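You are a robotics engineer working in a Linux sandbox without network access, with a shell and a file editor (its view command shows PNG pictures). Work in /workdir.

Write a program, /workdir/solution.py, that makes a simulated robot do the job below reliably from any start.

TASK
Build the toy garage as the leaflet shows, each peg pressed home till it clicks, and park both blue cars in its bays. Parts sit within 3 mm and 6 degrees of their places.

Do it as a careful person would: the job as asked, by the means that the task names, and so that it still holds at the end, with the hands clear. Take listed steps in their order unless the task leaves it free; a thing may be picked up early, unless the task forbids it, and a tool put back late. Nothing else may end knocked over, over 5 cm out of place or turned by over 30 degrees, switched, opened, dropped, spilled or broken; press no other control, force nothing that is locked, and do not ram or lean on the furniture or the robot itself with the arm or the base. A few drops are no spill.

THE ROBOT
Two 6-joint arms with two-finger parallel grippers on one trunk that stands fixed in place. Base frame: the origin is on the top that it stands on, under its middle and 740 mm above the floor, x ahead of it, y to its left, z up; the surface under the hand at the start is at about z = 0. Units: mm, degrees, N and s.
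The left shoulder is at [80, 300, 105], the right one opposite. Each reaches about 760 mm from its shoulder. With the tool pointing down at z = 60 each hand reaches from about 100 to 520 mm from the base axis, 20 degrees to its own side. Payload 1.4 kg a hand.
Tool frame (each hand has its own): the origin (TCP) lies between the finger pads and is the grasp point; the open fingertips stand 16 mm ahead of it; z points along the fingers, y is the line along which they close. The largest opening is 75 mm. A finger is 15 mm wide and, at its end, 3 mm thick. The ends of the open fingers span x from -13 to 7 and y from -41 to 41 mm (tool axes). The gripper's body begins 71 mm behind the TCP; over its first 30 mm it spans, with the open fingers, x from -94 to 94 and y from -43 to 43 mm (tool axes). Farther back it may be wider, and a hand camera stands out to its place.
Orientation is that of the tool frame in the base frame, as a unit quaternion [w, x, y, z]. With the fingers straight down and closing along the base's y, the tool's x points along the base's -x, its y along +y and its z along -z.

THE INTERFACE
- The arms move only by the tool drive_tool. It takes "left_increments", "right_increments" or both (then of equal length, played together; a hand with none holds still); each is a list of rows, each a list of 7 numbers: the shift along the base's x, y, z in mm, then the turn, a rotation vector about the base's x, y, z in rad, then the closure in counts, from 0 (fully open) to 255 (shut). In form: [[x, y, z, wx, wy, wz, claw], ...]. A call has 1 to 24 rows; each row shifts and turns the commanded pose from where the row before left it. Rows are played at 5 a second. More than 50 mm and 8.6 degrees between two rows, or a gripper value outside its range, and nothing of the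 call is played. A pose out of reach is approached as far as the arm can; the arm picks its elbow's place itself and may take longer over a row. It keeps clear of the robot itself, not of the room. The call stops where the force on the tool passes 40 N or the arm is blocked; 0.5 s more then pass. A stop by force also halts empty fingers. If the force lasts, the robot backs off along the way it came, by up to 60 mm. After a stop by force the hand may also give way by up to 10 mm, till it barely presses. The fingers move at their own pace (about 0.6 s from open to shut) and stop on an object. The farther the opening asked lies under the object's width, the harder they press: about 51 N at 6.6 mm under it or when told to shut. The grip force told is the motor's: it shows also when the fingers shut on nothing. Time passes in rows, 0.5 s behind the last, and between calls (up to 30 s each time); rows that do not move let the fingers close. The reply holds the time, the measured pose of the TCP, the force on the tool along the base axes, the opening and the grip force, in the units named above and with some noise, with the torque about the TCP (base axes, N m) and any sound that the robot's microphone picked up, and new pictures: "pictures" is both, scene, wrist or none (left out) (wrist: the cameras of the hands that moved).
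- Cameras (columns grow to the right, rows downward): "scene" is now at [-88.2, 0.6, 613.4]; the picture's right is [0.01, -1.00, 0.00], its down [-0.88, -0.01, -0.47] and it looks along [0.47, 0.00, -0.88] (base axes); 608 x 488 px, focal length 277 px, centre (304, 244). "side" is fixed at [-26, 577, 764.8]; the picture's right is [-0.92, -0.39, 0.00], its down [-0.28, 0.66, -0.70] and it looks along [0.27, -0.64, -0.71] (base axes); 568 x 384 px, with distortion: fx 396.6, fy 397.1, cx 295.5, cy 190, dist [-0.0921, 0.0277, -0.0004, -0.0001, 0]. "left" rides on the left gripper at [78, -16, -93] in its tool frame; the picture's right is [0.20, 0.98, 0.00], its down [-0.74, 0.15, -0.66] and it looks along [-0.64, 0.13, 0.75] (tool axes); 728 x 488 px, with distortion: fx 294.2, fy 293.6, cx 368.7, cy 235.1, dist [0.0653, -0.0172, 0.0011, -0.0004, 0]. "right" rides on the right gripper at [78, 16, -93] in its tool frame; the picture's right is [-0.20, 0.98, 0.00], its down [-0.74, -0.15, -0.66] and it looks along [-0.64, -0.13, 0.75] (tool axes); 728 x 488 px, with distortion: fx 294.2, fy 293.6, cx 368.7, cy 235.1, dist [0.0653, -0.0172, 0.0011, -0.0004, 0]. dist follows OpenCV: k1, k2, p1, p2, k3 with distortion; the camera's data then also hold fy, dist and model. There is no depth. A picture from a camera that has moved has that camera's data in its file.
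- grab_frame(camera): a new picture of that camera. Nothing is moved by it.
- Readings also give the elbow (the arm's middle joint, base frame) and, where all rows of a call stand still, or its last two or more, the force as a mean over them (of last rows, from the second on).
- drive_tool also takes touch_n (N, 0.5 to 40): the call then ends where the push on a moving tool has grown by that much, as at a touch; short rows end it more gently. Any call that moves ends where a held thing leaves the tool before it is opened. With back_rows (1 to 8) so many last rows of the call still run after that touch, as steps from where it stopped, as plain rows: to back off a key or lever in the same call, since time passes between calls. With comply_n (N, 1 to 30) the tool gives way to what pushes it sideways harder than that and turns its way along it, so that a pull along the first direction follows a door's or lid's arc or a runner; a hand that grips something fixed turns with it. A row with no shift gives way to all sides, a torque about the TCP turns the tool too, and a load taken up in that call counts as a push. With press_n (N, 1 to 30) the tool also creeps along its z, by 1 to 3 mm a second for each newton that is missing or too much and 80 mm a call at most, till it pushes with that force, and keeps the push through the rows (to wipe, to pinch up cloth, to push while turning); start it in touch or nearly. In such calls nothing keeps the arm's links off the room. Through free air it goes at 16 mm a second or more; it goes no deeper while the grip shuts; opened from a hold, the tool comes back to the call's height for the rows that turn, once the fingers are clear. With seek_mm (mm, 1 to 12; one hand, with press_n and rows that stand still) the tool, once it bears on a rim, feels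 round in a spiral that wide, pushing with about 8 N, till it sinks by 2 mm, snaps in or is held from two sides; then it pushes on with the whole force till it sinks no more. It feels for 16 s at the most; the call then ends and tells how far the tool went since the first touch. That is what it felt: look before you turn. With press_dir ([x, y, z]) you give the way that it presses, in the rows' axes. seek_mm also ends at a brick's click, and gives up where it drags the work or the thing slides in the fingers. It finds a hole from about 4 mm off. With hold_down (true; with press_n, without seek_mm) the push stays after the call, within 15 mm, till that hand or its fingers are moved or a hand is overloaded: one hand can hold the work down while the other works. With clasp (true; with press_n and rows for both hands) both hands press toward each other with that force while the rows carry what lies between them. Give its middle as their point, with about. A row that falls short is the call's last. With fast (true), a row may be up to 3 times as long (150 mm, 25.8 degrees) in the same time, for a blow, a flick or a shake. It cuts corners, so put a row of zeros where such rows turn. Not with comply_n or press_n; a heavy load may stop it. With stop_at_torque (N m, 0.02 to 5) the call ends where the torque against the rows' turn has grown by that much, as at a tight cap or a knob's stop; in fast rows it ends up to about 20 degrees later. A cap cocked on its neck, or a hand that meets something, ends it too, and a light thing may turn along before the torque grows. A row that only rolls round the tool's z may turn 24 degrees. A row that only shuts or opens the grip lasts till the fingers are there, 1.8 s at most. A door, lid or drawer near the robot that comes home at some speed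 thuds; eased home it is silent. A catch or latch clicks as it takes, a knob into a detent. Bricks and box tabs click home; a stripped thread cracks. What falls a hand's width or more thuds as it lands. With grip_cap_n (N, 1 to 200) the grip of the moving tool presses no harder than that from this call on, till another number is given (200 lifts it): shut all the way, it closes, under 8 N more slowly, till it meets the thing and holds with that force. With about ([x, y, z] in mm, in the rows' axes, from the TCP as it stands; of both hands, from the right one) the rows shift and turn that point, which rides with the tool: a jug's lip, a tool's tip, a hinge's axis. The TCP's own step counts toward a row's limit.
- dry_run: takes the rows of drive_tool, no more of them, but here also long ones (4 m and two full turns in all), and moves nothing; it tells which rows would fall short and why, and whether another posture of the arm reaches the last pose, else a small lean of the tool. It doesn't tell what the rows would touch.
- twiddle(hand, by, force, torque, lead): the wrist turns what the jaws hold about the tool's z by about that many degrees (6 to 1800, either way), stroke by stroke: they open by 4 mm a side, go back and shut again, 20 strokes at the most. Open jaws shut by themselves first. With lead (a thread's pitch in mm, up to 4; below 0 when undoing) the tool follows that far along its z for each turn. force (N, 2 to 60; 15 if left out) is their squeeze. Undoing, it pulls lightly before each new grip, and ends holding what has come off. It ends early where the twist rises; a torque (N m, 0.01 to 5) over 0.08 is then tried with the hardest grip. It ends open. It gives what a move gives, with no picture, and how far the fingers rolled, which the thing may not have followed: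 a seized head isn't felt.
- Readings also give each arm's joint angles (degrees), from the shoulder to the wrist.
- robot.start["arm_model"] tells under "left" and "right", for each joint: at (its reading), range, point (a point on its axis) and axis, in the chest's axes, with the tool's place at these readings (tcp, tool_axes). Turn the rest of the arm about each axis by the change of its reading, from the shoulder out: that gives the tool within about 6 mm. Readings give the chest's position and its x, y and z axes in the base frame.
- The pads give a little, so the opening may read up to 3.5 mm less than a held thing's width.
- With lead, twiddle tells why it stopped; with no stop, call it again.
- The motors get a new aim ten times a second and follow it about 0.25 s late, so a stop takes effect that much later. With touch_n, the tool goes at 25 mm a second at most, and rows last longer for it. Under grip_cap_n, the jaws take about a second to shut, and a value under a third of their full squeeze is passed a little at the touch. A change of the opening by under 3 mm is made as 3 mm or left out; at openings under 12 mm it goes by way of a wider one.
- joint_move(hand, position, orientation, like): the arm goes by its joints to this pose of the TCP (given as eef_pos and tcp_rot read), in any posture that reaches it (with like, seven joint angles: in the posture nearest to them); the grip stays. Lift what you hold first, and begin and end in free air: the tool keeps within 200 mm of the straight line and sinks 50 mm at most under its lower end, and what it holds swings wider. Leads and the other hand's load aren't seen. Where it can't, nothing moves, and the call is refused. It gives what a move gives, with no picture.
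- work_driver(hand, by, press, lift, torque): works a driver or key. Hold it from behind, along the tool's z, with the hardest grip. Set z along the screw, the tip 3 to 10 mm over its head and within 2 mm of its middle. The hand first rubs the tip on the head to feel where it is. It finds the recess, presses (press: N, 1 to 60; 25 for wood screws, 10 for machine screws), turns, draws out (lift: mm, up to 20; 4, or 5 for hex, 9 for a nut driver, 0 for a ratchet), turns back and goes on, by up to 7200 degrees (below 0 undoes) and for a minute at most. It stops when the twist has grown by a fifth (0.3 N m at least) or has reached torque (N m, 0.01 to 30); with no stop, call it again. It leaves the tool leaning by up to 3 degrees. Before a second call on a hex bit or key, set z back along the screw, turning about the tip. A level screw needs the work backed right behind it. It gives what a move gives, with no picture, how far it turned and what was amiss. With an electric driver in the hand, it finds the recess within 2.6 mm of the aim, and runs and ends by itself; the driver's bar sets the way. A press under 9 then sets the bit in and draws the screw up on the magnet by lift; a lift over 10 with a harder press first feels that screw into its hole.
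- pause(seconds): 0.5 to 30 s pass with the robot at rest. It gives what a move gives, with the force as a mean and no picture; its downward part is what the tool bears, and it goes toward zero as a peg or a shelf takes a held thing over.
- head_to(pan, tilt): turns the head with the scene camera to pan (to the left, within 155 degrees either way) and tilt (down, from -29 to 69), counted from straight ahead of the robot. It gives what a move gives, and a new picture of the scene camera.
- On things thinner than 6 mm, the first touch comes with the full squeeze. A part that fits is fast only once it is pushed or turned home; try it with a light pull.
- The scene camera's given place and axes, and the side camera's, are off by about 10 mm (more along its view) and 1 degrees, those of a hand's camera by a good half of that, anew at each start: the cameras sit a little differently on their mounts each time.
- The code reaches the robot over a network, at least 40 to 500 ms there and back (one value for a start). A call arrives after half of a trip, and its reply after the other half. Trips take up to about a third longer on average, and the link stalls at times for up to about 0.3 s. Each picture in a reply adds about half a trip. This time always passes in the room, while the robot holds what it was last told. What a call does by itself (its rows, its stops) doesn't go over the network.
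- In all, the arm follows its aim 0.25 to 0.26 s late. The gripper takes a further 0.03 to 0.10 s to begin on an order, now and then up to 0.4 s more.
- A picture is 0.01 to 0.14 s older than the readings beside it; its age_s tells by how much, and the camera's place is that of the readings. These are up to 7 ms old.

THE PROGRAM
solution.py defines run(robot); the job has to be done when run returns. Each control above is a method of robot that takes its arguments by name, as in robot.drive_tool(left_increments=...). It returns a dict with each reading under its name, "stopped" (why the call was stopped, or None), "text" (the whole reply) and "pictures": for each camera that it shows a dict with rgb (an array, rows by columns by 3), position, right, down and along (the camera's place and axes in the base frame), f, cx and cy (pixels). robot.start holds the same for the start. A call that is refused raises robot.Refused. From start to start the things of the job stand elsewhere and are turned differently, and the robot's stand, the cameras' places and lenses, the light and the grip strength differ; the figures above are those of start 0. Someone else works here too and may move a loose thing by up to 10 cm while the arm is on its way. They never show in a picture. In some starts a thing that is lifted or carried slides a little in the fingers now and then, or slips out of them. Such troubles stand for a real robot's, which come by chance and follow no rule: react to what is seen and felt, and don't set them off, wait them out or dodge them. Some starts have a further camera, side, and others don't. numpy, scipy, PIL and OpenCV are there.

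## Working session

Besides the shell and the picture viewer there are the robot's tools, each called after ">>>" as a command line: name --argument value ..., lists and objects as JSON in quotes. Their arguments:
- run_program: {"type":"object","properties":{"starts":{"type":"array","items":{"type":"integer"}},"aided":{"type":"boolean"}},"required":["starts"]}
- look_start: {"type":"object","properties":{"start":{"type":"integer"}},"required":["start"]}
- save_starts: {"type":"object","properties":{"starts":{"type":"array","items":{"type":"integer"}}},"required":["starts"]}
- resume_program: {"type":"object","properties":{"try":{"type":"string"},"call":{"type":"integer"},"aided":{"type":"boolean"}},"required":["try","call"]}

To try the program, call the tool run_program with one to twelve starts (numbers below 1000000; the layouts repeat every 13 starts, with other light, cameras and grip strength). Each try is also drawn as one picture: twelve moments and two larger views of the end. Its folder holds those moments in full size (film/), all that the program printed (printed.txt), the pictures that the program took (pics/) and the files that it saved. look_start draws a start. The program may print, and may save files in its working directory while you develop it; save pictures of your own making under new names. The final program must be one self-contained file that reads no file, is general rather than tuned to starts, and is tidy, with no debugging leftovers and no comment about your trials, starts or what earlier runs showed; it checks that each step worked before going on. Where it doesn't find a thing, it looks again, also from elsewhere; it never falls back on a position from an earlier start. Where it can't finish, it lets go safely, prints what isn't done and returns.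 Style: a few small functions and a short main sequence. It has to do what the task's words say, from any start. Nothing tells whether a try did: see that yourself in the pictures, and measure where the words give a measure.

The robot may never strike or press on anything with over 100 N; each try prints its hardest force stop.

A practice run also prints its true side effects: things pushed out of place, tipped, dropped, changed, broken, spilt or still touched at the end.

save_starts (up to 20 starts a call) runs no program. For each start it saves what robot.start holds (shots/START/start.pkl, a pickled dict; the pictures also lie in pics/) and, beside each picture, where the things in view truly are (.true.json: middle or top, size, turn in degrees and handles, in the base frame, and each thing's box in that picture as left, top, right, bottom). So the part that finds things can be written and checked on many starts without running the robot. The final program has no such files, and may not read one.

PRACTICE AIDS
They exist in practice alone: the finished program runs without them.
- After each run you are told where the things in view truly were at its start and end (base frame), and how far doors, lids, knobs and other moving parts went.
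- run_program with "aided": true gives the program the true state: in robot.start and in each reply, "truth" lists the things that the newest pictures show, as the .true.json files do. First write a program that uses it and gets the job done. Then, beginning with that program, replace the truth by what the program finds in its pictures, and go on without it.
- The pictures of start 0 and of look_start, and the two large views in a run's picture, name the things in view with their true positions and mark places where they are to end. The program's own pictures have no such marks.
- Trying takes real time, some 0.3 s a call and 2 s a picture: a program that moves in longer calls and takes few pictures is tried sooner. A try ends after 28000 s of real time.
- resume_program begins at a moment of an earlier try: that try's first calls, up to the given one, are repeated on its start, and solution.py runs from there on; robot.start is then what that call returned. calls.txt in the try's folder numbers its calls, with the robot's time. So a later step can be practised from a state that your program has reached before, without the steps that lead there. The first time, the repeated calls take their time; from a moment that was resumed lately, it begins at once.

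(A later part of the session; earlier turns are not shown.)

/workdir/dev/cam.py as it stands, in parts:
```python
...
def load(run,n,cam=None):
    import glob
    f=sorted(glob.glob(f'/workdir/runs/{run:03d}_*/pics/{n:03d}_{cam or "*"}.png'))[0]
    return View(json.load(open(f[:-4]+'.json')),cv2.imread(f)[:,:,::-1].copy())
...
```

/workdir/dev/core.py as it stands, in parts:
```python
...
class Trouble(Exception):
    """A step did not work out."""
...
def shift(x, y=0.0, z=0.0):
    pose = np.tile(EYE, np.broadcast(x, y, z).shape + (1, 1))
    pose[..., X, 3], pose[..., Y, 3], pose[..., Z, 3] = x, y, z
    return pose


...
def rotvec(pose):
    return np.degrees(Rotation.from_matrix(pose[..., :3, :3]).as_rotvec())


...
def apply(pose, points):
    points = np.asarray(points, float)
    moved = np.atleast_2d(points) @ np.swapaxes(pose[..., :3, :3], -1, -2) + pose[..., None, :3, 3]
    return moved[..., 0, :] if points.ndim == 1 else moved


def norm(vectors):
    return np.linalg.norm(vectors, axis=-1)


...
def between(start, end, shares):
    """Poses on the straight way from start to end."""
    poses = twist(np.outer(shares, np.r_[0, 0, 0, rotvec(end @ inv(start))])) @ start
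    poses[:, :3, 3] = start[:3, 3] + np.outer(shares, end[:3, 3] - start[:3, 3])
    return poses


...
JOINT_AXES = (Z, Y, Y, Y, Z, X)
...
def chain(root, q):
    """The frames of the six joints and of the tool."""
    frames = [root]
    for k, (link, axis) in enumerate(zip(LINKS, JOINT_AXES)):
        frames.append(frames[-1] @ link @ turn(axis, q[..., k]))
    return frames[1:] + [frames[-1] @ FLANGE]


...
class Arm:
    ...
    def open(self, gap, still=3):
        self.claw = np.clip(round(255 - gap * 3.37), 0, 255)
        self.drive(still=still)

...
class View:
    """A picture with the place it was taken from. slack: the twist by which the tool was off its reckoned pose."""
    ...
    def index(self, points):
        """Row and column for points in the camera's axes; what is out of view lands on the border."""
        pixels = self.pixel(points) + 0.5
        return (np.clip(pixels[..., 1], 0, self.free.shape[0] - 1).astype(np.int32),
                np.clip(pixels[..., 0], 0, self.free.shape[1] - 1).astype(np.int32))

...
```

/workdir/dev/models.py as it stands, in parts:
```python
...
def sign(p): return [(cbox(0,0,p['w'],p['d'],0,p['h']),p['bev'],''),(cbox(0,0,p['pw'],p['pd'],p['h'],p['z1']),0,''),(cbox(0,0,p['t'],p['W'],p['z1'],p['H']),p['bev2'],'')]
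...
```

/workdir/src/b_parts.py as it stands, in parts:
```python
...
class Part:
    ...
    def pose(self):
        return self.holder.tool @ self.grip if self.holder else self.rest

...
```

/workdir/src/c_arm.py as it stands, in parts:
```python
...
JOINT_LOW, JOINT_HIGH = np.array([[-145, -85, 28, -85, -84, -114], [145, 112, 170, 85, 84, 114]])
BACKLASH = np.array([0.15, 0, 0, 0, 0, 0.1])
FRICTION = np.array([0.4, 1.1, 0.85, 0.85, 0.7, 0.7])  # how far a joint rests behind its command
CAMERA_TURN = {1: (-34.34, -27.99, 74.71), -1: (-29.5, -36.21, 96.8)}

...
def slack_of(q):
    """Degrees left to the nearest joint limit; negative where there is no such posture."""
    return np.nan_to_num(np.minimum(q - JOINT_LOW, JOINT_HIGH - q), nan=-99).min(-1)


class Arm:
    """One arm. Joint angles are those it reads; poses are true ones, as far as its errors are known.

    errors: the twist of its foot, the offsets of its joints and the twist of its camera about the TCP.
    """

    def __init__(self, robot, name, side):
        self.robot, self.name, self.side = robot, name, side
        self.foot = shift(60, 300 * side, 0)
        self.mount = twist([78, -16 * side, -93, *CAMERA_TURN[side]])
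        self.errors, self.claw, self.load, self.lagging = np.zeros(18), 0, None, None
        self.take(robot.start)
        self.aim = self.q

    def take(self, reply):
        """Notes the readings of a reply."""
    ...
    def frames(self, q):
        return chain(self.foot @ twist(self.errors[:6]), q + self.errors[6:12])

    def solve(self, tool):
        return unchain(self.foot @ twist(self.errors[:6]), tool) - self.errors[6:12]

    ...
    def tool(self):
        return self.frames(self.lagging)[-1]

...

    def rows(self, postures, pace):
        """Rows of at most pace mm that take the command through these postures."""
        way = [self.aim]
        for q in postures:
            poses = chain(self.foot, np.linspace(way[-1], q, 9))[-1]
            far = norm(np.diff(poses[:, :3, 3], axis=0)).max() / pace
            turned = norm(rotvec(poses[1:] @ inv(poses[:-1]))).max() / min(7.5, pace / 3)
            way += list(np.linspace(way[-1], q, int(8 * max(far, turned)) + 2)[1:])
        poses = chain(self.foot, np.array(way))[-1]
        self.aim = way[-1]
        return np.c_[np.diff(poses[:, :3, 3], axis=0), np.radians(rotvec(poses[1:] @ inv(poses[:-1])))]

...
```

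```bash
cd /workdir; cat runs/009_start0/out.txt
```

```text
clock: 1.6
left_eef_pos: [396.9, 294.0, 117.4]
left_tcp_rot: [-0.003, -0.001, 1.0, -0.006]
left_ft_force: [0.0, 0.4, -0.5]
left_mean force: [0.21, 0.01, -0.33]
left_wrist_torque: [0.0, 0.01, 0.0]
left_gripper_width: 75.0
left_grip_force: 0.0
left_joint angles: [0.6, 24.6, 0.0, 76.3, 79.3, 89.3, 0.7]
left_elbow: [189.9, 299.0, 344.8]
right_eef_pos: [391.7, -241.0, 111.8]
right_tcp_rot: [0.117, -0.079, 0.99, 0.016]
right_ft_force: [1.9, -0.1, 0.8]
right_mean force: [2.02, 0.01, 0.56]
right_wrist_torque: [0.01, 0.02, -0.05]
right_gripper_width: 0.0
right_grip_force: 35.9
right_joint angles: [9.7, 11.2, 0.0, 94.5, 60.8, 89.3, 0.6]
right_elbow: [130.0, -287.9, 364.0]
right joints allow a turn about the tool's z of: [120.0, -120.0]
chest position: [-0.0, 0.0, 104.9]
chest axes: [[1.0, 0.0, 0.0], [0.0, 1.0, 0.0], [0.0, 0.0, 1.0]]
head pan, tilt: [0.5, 61.7]
1 [0.6 0.6 0.6 0.6 0.6 0.6] [ 0.03  1.13 -0.14  0.53  0.8   0.75]
1 [1.2 1.2 1.2 1.2 1.2 1.2] [0.77 1.17 0.62 0.53 0.85 0.75]
1 [1.8 1.8 1.8 1.8 1.8 1.8] [1.36 1.18 1.37 0.71 1.01 1.18]
1 [2.4 2.4 2.4 2.4 2.4 2.4] [2.08 1.55 1.63 1.71 1.42 1.81]
1 [2.5 2.5 2.5 2.5 2.5 2.5] [2.05 1.52 1.84 1.73 1.81 1.79]
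1 [2.6 2.6 2.6 2.6 2.6 2.6] [2.19 1.68 2.16 1.93 1.99 1.88]
1 [2.7 2.7 2.7 2.7 2.7 2.7] [2.17 1.7  2.18 1.93 2.11 1.87]
1 [2.8 2.8 2.8 2.8 2.8 2.8] [2.34 1.71 2.35 1.97 2.21 2.04]
1 [2.9 2.9 2.9 2.9 2.9 2.9] [2.69 2.17 2.6  2.32 2.21 2.17]
1 [3. 3. 3. 3. 3. 3.] [2.72 2.13 2.65 2.35 2.3  2.63]
1 [3.1 3.1 3.1 3.1 3.1 3.1] [2.76 2.15 2.63 2.4  2.29 2.83]
1 [3.2 3.2 3.2 3.2 3.2 3.2] [2.76 2.23 2.63 2.41 2.51 2.83]
1 [3.3 3.3 3.3 3.3 3.3 3.3] [2.82 2.18 3.09 2.32 2.64 2.8 ]
1 [3.4 3.4 3.4 3.4 3.4 3.4] [3.05 2.34 2.99 2.51 2.71 2.97]
-1 [2.8 2.8 2.8 2.8 2.8 2.8] [2.86 2.31 2.94 2.56 2.65 2.88]
-1 [2.2 2.2 2.2 2.2 2.2 2.2] [2.73 2.35 2.81 2.55 2.49 2.91]
-1 [1.6 1.6 1.6 1.6 1.6 1.6] [2.09 2.27 2.53 2.52 2.18 2.32]
-1 [1. 1. 1. 1. 1. 1.] [1.48 2.16 2.08 1.82 1.72 1.7 ]
-1 [0.9 0.9 0.9 0.9 0.9 0.9] [1.42 2.16 1.97 1.63 1.38 1.63]
-1 [0.8 0.8 0.8 0.8 0.8 0.8] [1.2  2.19 1.87 1.44 1.44 1.52]
-1 [0.7 0.7 0.7 0.7 0.7 0.7] [1.   2.1  1.53 1.28 1.37 1.31]
-1 [0.6 0.6 0.6 0.6 0.6 0.6] [0.99 2.12 1.32 1.37 1.21 1.3 ]
-1 [0.5 0.5 0.5 0.5 0.5 0.5] [0.86 1.65 1.28 1.04 1.18 1.22]
-1 [0.4 0.4 0.4 0.4 0.4 0.4] [0.85 1.6  1.25 0.9  0.99 1.26]
-1 [0.3 0.3 0.3 0.3 0.3 0.3] [0.81 1.63 1.19 0.93 1.   1.22]
-1 [0.2 0.2 0.2 0.2 0.2 0.2] [0.65 1.62 0.97 0.95 0.8  0.94]
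-1 [0.1 0.1 0.1 0.1 0.1 0.1] [0.63 1.25 0.92 0.65 0.5  0.95]
-1 [0. 0. 0. 0. 0. 0.] [0.65 1.22 0.93 0.63 0.39 0.92]
1 [0.6 0.6 0.6 0.6 0.6 0.6] [0.82 1.25 0.96 0.61 0.49 0.93]
1 [1.2 1.2 1.2 1.2 1.2 1.2] [0.97 1.31 0.86 0.74 0.71 0.94]
1 [1.8 1.8 1.8 1.8 1.8 1.8] [1.56 1.25 1.33 0.8  0.73 1.43]
1 [2.4 2.4 2.4 2.4 2.4 2.4] [1.93 1.34 2.12 1.38 1.58 1.82]
1 [2.5 2.5 2.5 2.5 2.5 2.5] [2.12 1.37 2.11 1.6  1.79 1.91]
1 [2.6 2.6 2.6 2.6 2.6 2.6] [2.18 1.41 2.55 1.6  1.87 1.98]
1 [2.7 2.7 2.7 2.7 2.7 2.7] [2.16 1.51 2.61 1.7  2.21 1.97]
1 [2.8 2.8 2.8 2.8 2.8 2.8] [2.59 1.61 2.67 1.73 2.14 2.18]
1 [2.9 2.9 2.9 2.9 2.9 2.9] [2.58 1.68 2.71 1.79 2.25 2.39]
1 [3. 3. 3. 3. 3. 3.] [2.8  1.97 2.85 1.89 2.22 2.49]
1 [3.1 3.1 3.1 3.1 3.1 3.1] [2.75 2.02 2.81 1.98 2.5  2.46]
1 [3.2 3.2 3.2 3.2 3.2 3.2] [2.83 2.41 2.73 2.46 2.48 2.79]
1 [3.3 3.3 3.3 3.3 3.3 3.3] [2.84 2.42 2.75 2.48 2.65 2.86]
1 [3.4 3.4 3.4 3.4 3.4 3.4] [2.96 2.46 2.95 2.51 2.65 2.93]
0 20 None [-0.2   3.47 40.4 ] [-0.07  0.47  0.8  -0.54 -0.61 -0.57] [-0.1 -0.3  0.9] [0.01, 0.03, -0.04]
0 12 None [-0.1   3.67 32.5 ] [-0.07  0.47  0.83 -0.58 -0.61 -0.58] [-0.9 -0.3  0.3] [-0.01, 0.04, -0.04]
0 6 None [-0.23  3.48 26.2 ] [-0.08  0.53  0.72 -0.52 -0.61 -0.53] [-0.9 -0.3  1.1] [-0.02, 0.03, -0.01]
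0 0 None [-0.25  3.37 19.5 ] [ 0.03  0.51  0.57 -0.35 -0.61 -0.42] [-0.2 -0.8  0.6] [0.01, 0.01, -0.05]
0 -6 None [-0.17  3.51 17.8 ] [-0.07  1.04  1.2  -1.47 -0.61 -0.43] [-0.1 -0.1  8.5] [0.06, -0.03, 0.0]
0 -12 None [-0.13  3.54 17.5 ] [-0.05  1.69  2.09 -3.05 -0.61 -0.41] [-0.5 -0.4 14.4] [0.07, -0.06, 0.01]
0 -18 None [-0.16  3.5  17.3 ] [-0.07  2.48  2.9  -4.65 -0.61 -0.43] [ 0.5 -0.5 20.9] [0.1, -0.08, -0.01]
0 -24 None [-0.61  2.77 16.1 ] [-0.09  3.01  3.62 -6.26 -0.6  -0.5 ] [-0.2 -0.8 26.8] [0.2, -0.09, -0.03]
0 -32 None [-1.77  1.05 14.2 ] [-0.11  3.88  4.37 -8.44 -0.61 -0.57] [ 0.1 -0.1 32.8] [0.13, -0.09, -0.05]
40 20 None [-9.04  0.48 40.4 ] [-0.51  0.8   0.74 -0.77 -0.33  0.57] [ 0.5 -0.1  2.1] [-0.01, 0.06, 0.02]
40 12 None [-9.66  0.31 31.9 ] [-0.47  0.89  0.55 -0.72 -0.37  0.54] [-0.7  0.6  1.4] [0.0, 0.04, -0.02]
40 6 None [-9.28  0.47 26.6 ] [-0.5   0.92  0.7  -0.91 -0.36  0.53] [0.6 0.3 0.5] [-0.05, 0.01, 0.02]
40 0 None [-9.54  0.37 20.2 ] [-0.48  0.96  0.55 -0.8  -0.37  0.54] [-0.7  0.1  1.1] [0.03, 0.05, 0.0]
40 -6 None [-8.92  0.63 19.  ] [-0.49  1.53  1.11 -1.82 -0.35  0.54] [-3.6 -1.6  8.6] [-0.04, 0.08, 0.03]
40 -12 None [-8.88  0.56 18.5 ] [-0.5   2.34  1.56 -2.97 -0.31  0.48] [-7.7 -2.8 14. ] [-0.06, 0.12, 0.02]
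40 -18 None [-9.1   0.61 18.3 ] [-0.49  3.3   1.87 -4.06 -0.36  0.49] [-10.1  -3.5  18. ] [-0.09, 0.18, 0.01]
40 -24 None [-9.21  0.42 17.8 ] [-0.52  4.29  2.02 -4.93 -0.32  0.49] [-13.3  -4.5  21.4] [-0.07, 0.19, 0.04]
40 -32 None [-9.84  0.18 15.6 ] [-0.51  5.52  1.93 -5.73 -0.34  0.5 ] [-16.1  -6.9  26.5] [-0.11, 0.19, 0.04]
```

```bash
cd /workdir/dev; python - <<'E'
from dv import *
L=pickle.load(open('../runs/009_start0/log.pkl','rb'))
f=shift(60,-300,0); A=[];B=[]
for l in L:
    fr=chain(f,l['q']); p=fr[-1][:3,3]; F=np.array(l['r']['right_ft_force']); M=np.array(l['r']['right_wrist_torque'])
    tau=[fr[k][:3,ax]@(np.cross(p-fr[k][:3,3],F)/1000+M) for k,ax in enumerate(JOINT_AXES)]
    A.append(np.radians(l['q']-l['aim']));B.append(tau)
A=np.array(A);B=np.array(B)
for k in range(6):
    c=np.linalg.lstsq(np.c_[A[:,k],np.ones(len(A))],B[:,k],rcond=None)[0]; print(k,c,np.std(B[:,k]-c[0]*A[:,k]-c[1]),np.std(B[:,k]))
for l,a,b in list(zip(L,A,B))[1:30:2]: print(np.degrees(a),b)
for l,a,b in list(zip(L,A,B))[-24:]: print(np.degrees(a),b)
E
```

```text
0 [14.62  0.02] 0.18958071063527565 0.2145156811366213
1 [60.04 -0.12] 0.9944965993060663 1.7660710423025845
2 [54.87 -0.16] 0.5902931691752978 1.1830619283038881
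3 [ 6.54 -0.01] 0.22331727057115894 0.31301582152283264
4 [5.39 0.01] 0.09399353550473995 0.10958023035252357
5 [2.53 0.  ] 0.0367298694343527 0.04489422121072522
[-0.57  0.53 -0.74 -0.07  0.2   0.15] [-0.2  -0.16 -0.58 -0.41 -0.1  -0.  ]
[-0.44 -0.62 -0.43 -1.09 -0.79 -0.62] [-0.21 -0.25 -0.39 -0.22 -0.18 -0.08]
[-0.45 -0.98 -0.66 -0.77 -0.69 -0.71] [-0.06 -0.53 -0.54 -0.13 -0.06 -0.01]
[-0.53 -1.   -0.52 -0.77 -0.59 -0.83] [-0.15 -0.21 -0.01  0.18 -0.08 -0.02]
[-0.21 -0.73 -0.3  -0.58 -0.69 -0.73] [-0.02 -0.21 -0.02  0.17 -0.07 -0.08]
[-0.34 -0.95 -0.47 -0.7  -0.81 -0.27] [ 0.18 -0.26 -0.35 -0.13  0.04 -0.05]
[-0.48 -1.12 -0.21 -0.98 -0.66 -0.5 ] [ 0.25  0.    0.17  0.16  0.1  -0.  ]
[ 0.06 -0.49  0.14 -0.24 -0.15  0.08] [-0.1   0.07  0.34  0.24 -0.07 -0.02]
[0.49 0.67 0.93 0.92 0.58 0.72] [-0.11 -0.01 -0.03 -0.03  0.02  0.04]
[0.52 1.26 1.07 0.73 0.48 0.73] [-0.21  0.23  0.14 -0.03 -0.09 -0.02]
[0.3  1.4  0.83 0.58 0.67 0.61] [0.01 0.38 0.33 0.03 0.01 0.  ]
[0.36 1.15 0.78 0.54 0.68 0.72] [ 0.35  0.15 -0.19 -0.24  0.19  0.08]
[0.51 1.33 0.89 0.63 0.7  0.92] [ 0.32  0.08  0.02 -0.03  0.21  0.08]
[0.53 1.15 0.82 0.55 0.4  0.85] [-0.19  0.06  0.05 -0.   -0.03  0.01]
[ 0.22  0.65  0.36  0.01 -0.11  0.33] [-0.22  0.14  0.15  0.02 -0.08 -0.03]
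[-0.48  0.89 -0.54 -0.98  0.69  0.81] [-0.08 -0.17 -0.55 -0.23 -0.02  0.01]
[-0.03 -0.36 -0.88  0.64  0.59  0.48] [-0.03 -0.15 -0.25  0.05 -0.02  0.01]
[ 0.07 -0.47 -0.8   0.54  0.61  0.57] [-0.05 -0.12 -0.07  0.12  0.02  0.04]
[ 0.07 -0.47 -0.83  0.58  0.61  0.58] [0.07 0.03 0.21 0.21 0.13 0.07]
[ 0.08 -0.53 -0.72  0.52  0.61  0.53] [ 0.1  -0.08  0.07  0.25  0.12  0.04]
[-0.03 -0.51 -0.57  0.35  0.61  0.42] [-0.09 -0.03  0.16  0.21 -0.03  0.04]
[ 0.07 -1.04 -1.2   1.47  0.61  0.43] [ 0.01 -1.4  -1.61  0.31  0.03  0.  ]
[ 0.05 -1.69 -2.09  3.05  0.61  0.41] [ 0.05 -2.31 -2.57  0.64  0.05  0.01]
[ 0.07 -2.48 -2.9   4.65  0.61  0.43] [-0.13 -3.41 -3.96  0.77 -0.09 -0.01]
[ 0.09 -3.01 -3.62  6.26  0.6   0.5 ] [-0.07 -4.36 -4.87  1.11  0.04  0.03]
[ 0.11 -3.88 -4.37  8.44  0.61  0.57] [-0.07 -5.24 -6.07  1.32  0.04  0.06]
[-0.34  0.66  1.   -0.89  0.6  -0.07] [-0.11  0.1  -0.04 -0.22 -0.03  0.02]
[ 0.38 -1.11  1.47  0.82  0.49 -0.69] [ 0.15 -0.16  0.1   0.19  0.06 -0.04]
[ 0.46 -0.64 -0.64  0.94  0.43 -0.63] [ 0.16 -0.36 -0.47 -0.21  0.07  0.02]
[ 0.51 -0.8  -0.74  0.77  0.33 -0.57] [-0.11 -0.77 -0.8  -0.29 -0.03 -0.02]
[ 0.47 -0.89 -0.55  0.72  0.37 -0.54] [ 0.32 -0.47 -0.33 -0.06  0.14  0.06]
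[ 0.5  -0.92 -0.7   0.91  0.36 -0.53] [ 0.02 -0.21 -0.37 -0.17 -0.02 -0.04]
[ 0.48 -0.96 -0.55  0.8   0.37 -0.54] [ 0.16 -0.34 -0.14  0.02  0.1   0.05]
[ 0.49 -1.53 -1.11  1.82  0.35 -0.54] [ 0.1  -2.87 -1.45 -0.15  0.04 -0.02]
[ 0.5  -2.34 -1.56  2.97  0.31 -0.48] [ 0.4  -4.53 -1.76  0.11  0.16  0.02]
[ 0.49 -3.3  -1.87  4.06  0.36 -0.49] [ 0.57 -5.78 -2.19  0.18  0.22  0.05]
[ 0.52 -4.29 -2.02  4.93  0.32 -0.49] [ 0.82 -6.79 -2.19  0.42  0.34  0.06]
[ 0.51 -5.52 -1.93  5.73  0.34 -0.5 ] [ 0.45 -8.36 -2.59  0.5   0.17 -0.  ]
[ 0.3   0.87  1.12 -1.44  0.47 -0.59] [ 0.22  0.35  0.17 -0.06  0.08  0.03]
```

```bash
cd /workdir
python - <<'E'
p='/workdir/src/c_arm.py'; s=open(p).read()
s=s.replace("""FRICTION = np.array([0.4, 1.1, 0.85, 0.85, 0.7, 0.7])  # how far a joint rests behind its command
""","""FRICTION = np.array([0.42, 0.95, 0.7, 0.8, 0.62, 0.62])  # how far a joint rests behind its command
STIFFNESS = np.array([80e3, 80e3, 80e3, 10e3, 10e3, 10e3])  # N mm per rad
""")
s=s.replace("""class Arm:
""","""def jacobian(frames, point):
    \"\"\"The shift of a point on the tool and the tool's turn, per degree of each joint (joints in rows).\"\"\"
    axes = np.stack([frame[..., :3, axis] for frame, axis in zip(frames, JOINT_AXES)], -2)
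    levers = point[..., None, :] - np.stack([frame[..., :3, 3] for frame in frames[:6]], -2)
    return np.concatenate([np.radians(np.cross(axes, levers)), axes], -1)


def strain(frames, point, force):
    \"\"\"How far each joint's command has to lead, so that the point pushes down with that force.\"\"\"
    return np.degrees(np.degrees(-force * jacobian(frames, point)[..., Z]) / STIFFNESS)


class Arm:
""")
i=s.index("    def rows(self, postures, pace):")
s=s[:i]+'''    def spaced(self, postures, pace):
        """The way through the postures, in steps of at most pace mm."""
        way = [postures[0]]
        for q in postures[1:]:
            poses = chain(self.foot, np.linspace(way[-1], q, 9))[-1]
            far = norm(np.diff(poses[:, :3, 3], axis=0)).max() / pace
            turned = norm(rotvec(poses[1:] @ inv(poses[:-1]))).max() / min(7.5, pace / 4)
            way += list(np.linspace(way[-1], q, int(8 * max(far, turned)) + 2)[1:])
        return np.array(way)

    def drive(self, aims=(), still=1, **options):
        """Takes the command through these joint angles, then rests for some rows. Returns why it stopped, or None."""
        way = self.spaced([self.aim, *np.clip(np.reshape(aims, (-1, 6)), JOINT_LOW - 4, JOINT_HIGH + 4)], 45)
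        poses = chain(self.foot, np.r_[way, np.tile(way[-1], (still, 1))])[-1]
        steps = np.c_[np.diff(poses[:, :3, 3], axis=0), np.radians(rotvec(poses[1:] @ inv(poses[:-1])))]
        rows = [[*map(float, step), int(self.claw)] for step in steps]
        self.aim, self.heard = way[-1], ''
        for k in range(0, len(rows), 24):
            reply = self.robot.drive_tool(**{self.name + '_increments': rows[k:k + 24]}, **options)
            self.take(reply)
            self.heard += reply['text']
            stop = reply['stopped'] or next((key for key in reply if 'out of reach' in key), None)
            if stop:
                self.aim = self.q
                return stop
        return None

    def follow(self, postures, pace, **options):
        """Moves through the postures, each joint's command leading by what its friction and load take."""
        way = self.spaced([self.lagging, *postures], pace)
        heading = np.clip(np.diff(way, axis=0) / 0.05, -1, 1)
        stop = self.drive(way[1:] + self.sag + heading * (FRICTION + BACKLASH), **options)
        if not stop and norm(self.force) < 5:
            self.sag += 0.6 * (abs(way[-1] - way[-3:][0]) > 0.5) * (self.aim - self.q - heading[-1] * FRICTION - self.sag)
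        return stop

    def line(self, tool, pace=12, **options):
        """Moves straight to a pose."""
        count = int(norm(tool[:3, 3] - self.tool[:3, 3]) / (0.9 * pace)) + 1
        way = self.solve(between(self.tool, tool, np.arange(1, count + 1) / count))
        if slack_of(way).min() < -3:
            raise Trouble(f'the {self.name} arm cannot reach so far')
        return self.follow(way, pace, **options)

    def settle(self, tool, point, allowed, tries=6):
        """Works off what friction has left of a move, by those joints that spoil least when they jerk.

        allowed: how far the point (given in the tool's frame) and the turn may be off, along the world's axes.
        """
        for _ in range(tries):
            here = apply(self.tool, point)
            miss = np.r_[apply(tool, point) - here, rotvec(tool @ inv(self.tool))] / allowed
            slopes = jacobian(self.frames(self.lagging), here) / allowed * JOINT_SETS[..., None]
            steps = np.linalg.solve(slopes @ slopes.swapaxes(1, 2) + 0.02 * np.eye(6), (slopes @ miss)[..., None])[..., 0]
            left = ((miss - (steps[:, None] @ slopes)[:, 0]) ** 2).sum(1) + 0.13 ** 2 * (slopes ** 2).sum((1, 2))
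            if left[0] < max(1, left.min() + 0.3):
                break
            step = steps[left.argmin()]
            heading = np.sign(step)
            step = step + (self.lagging - self.q + heading * BACKLASH) * abs(heading)
            slack = np.maximum(0.85 * FRICTION - heading * (self.aim - self.q - self.sag), 0)
            self.drive([self.aim + step + heading * slack])

    def open(self, gap, **options):
        self.claw = np.clip(round(255 - gap * 3.37), 0, 255)
        self.drive(**options)

    def look(self):
        return View(self.robot.grab_frame(camera=self.name)['pictures'][self.name], self)


'''
s=s.replace("self.errors, self.claw, self.load, self.lagging = np.zeros(18), 0, None, None","self.errors, self.sag, self.claw, self.heard, self.lagging = np.zeros(18), np.zeros(6), 0, '', None")
s=s.replace("CAMERA_TURN =","JOINT_SETS = np.arange(64)[:, None] >> np.arange(6) & 1\nCAMERA_TURN =")
open(p,'w').write(s)
E
```

```text
(no output)
```

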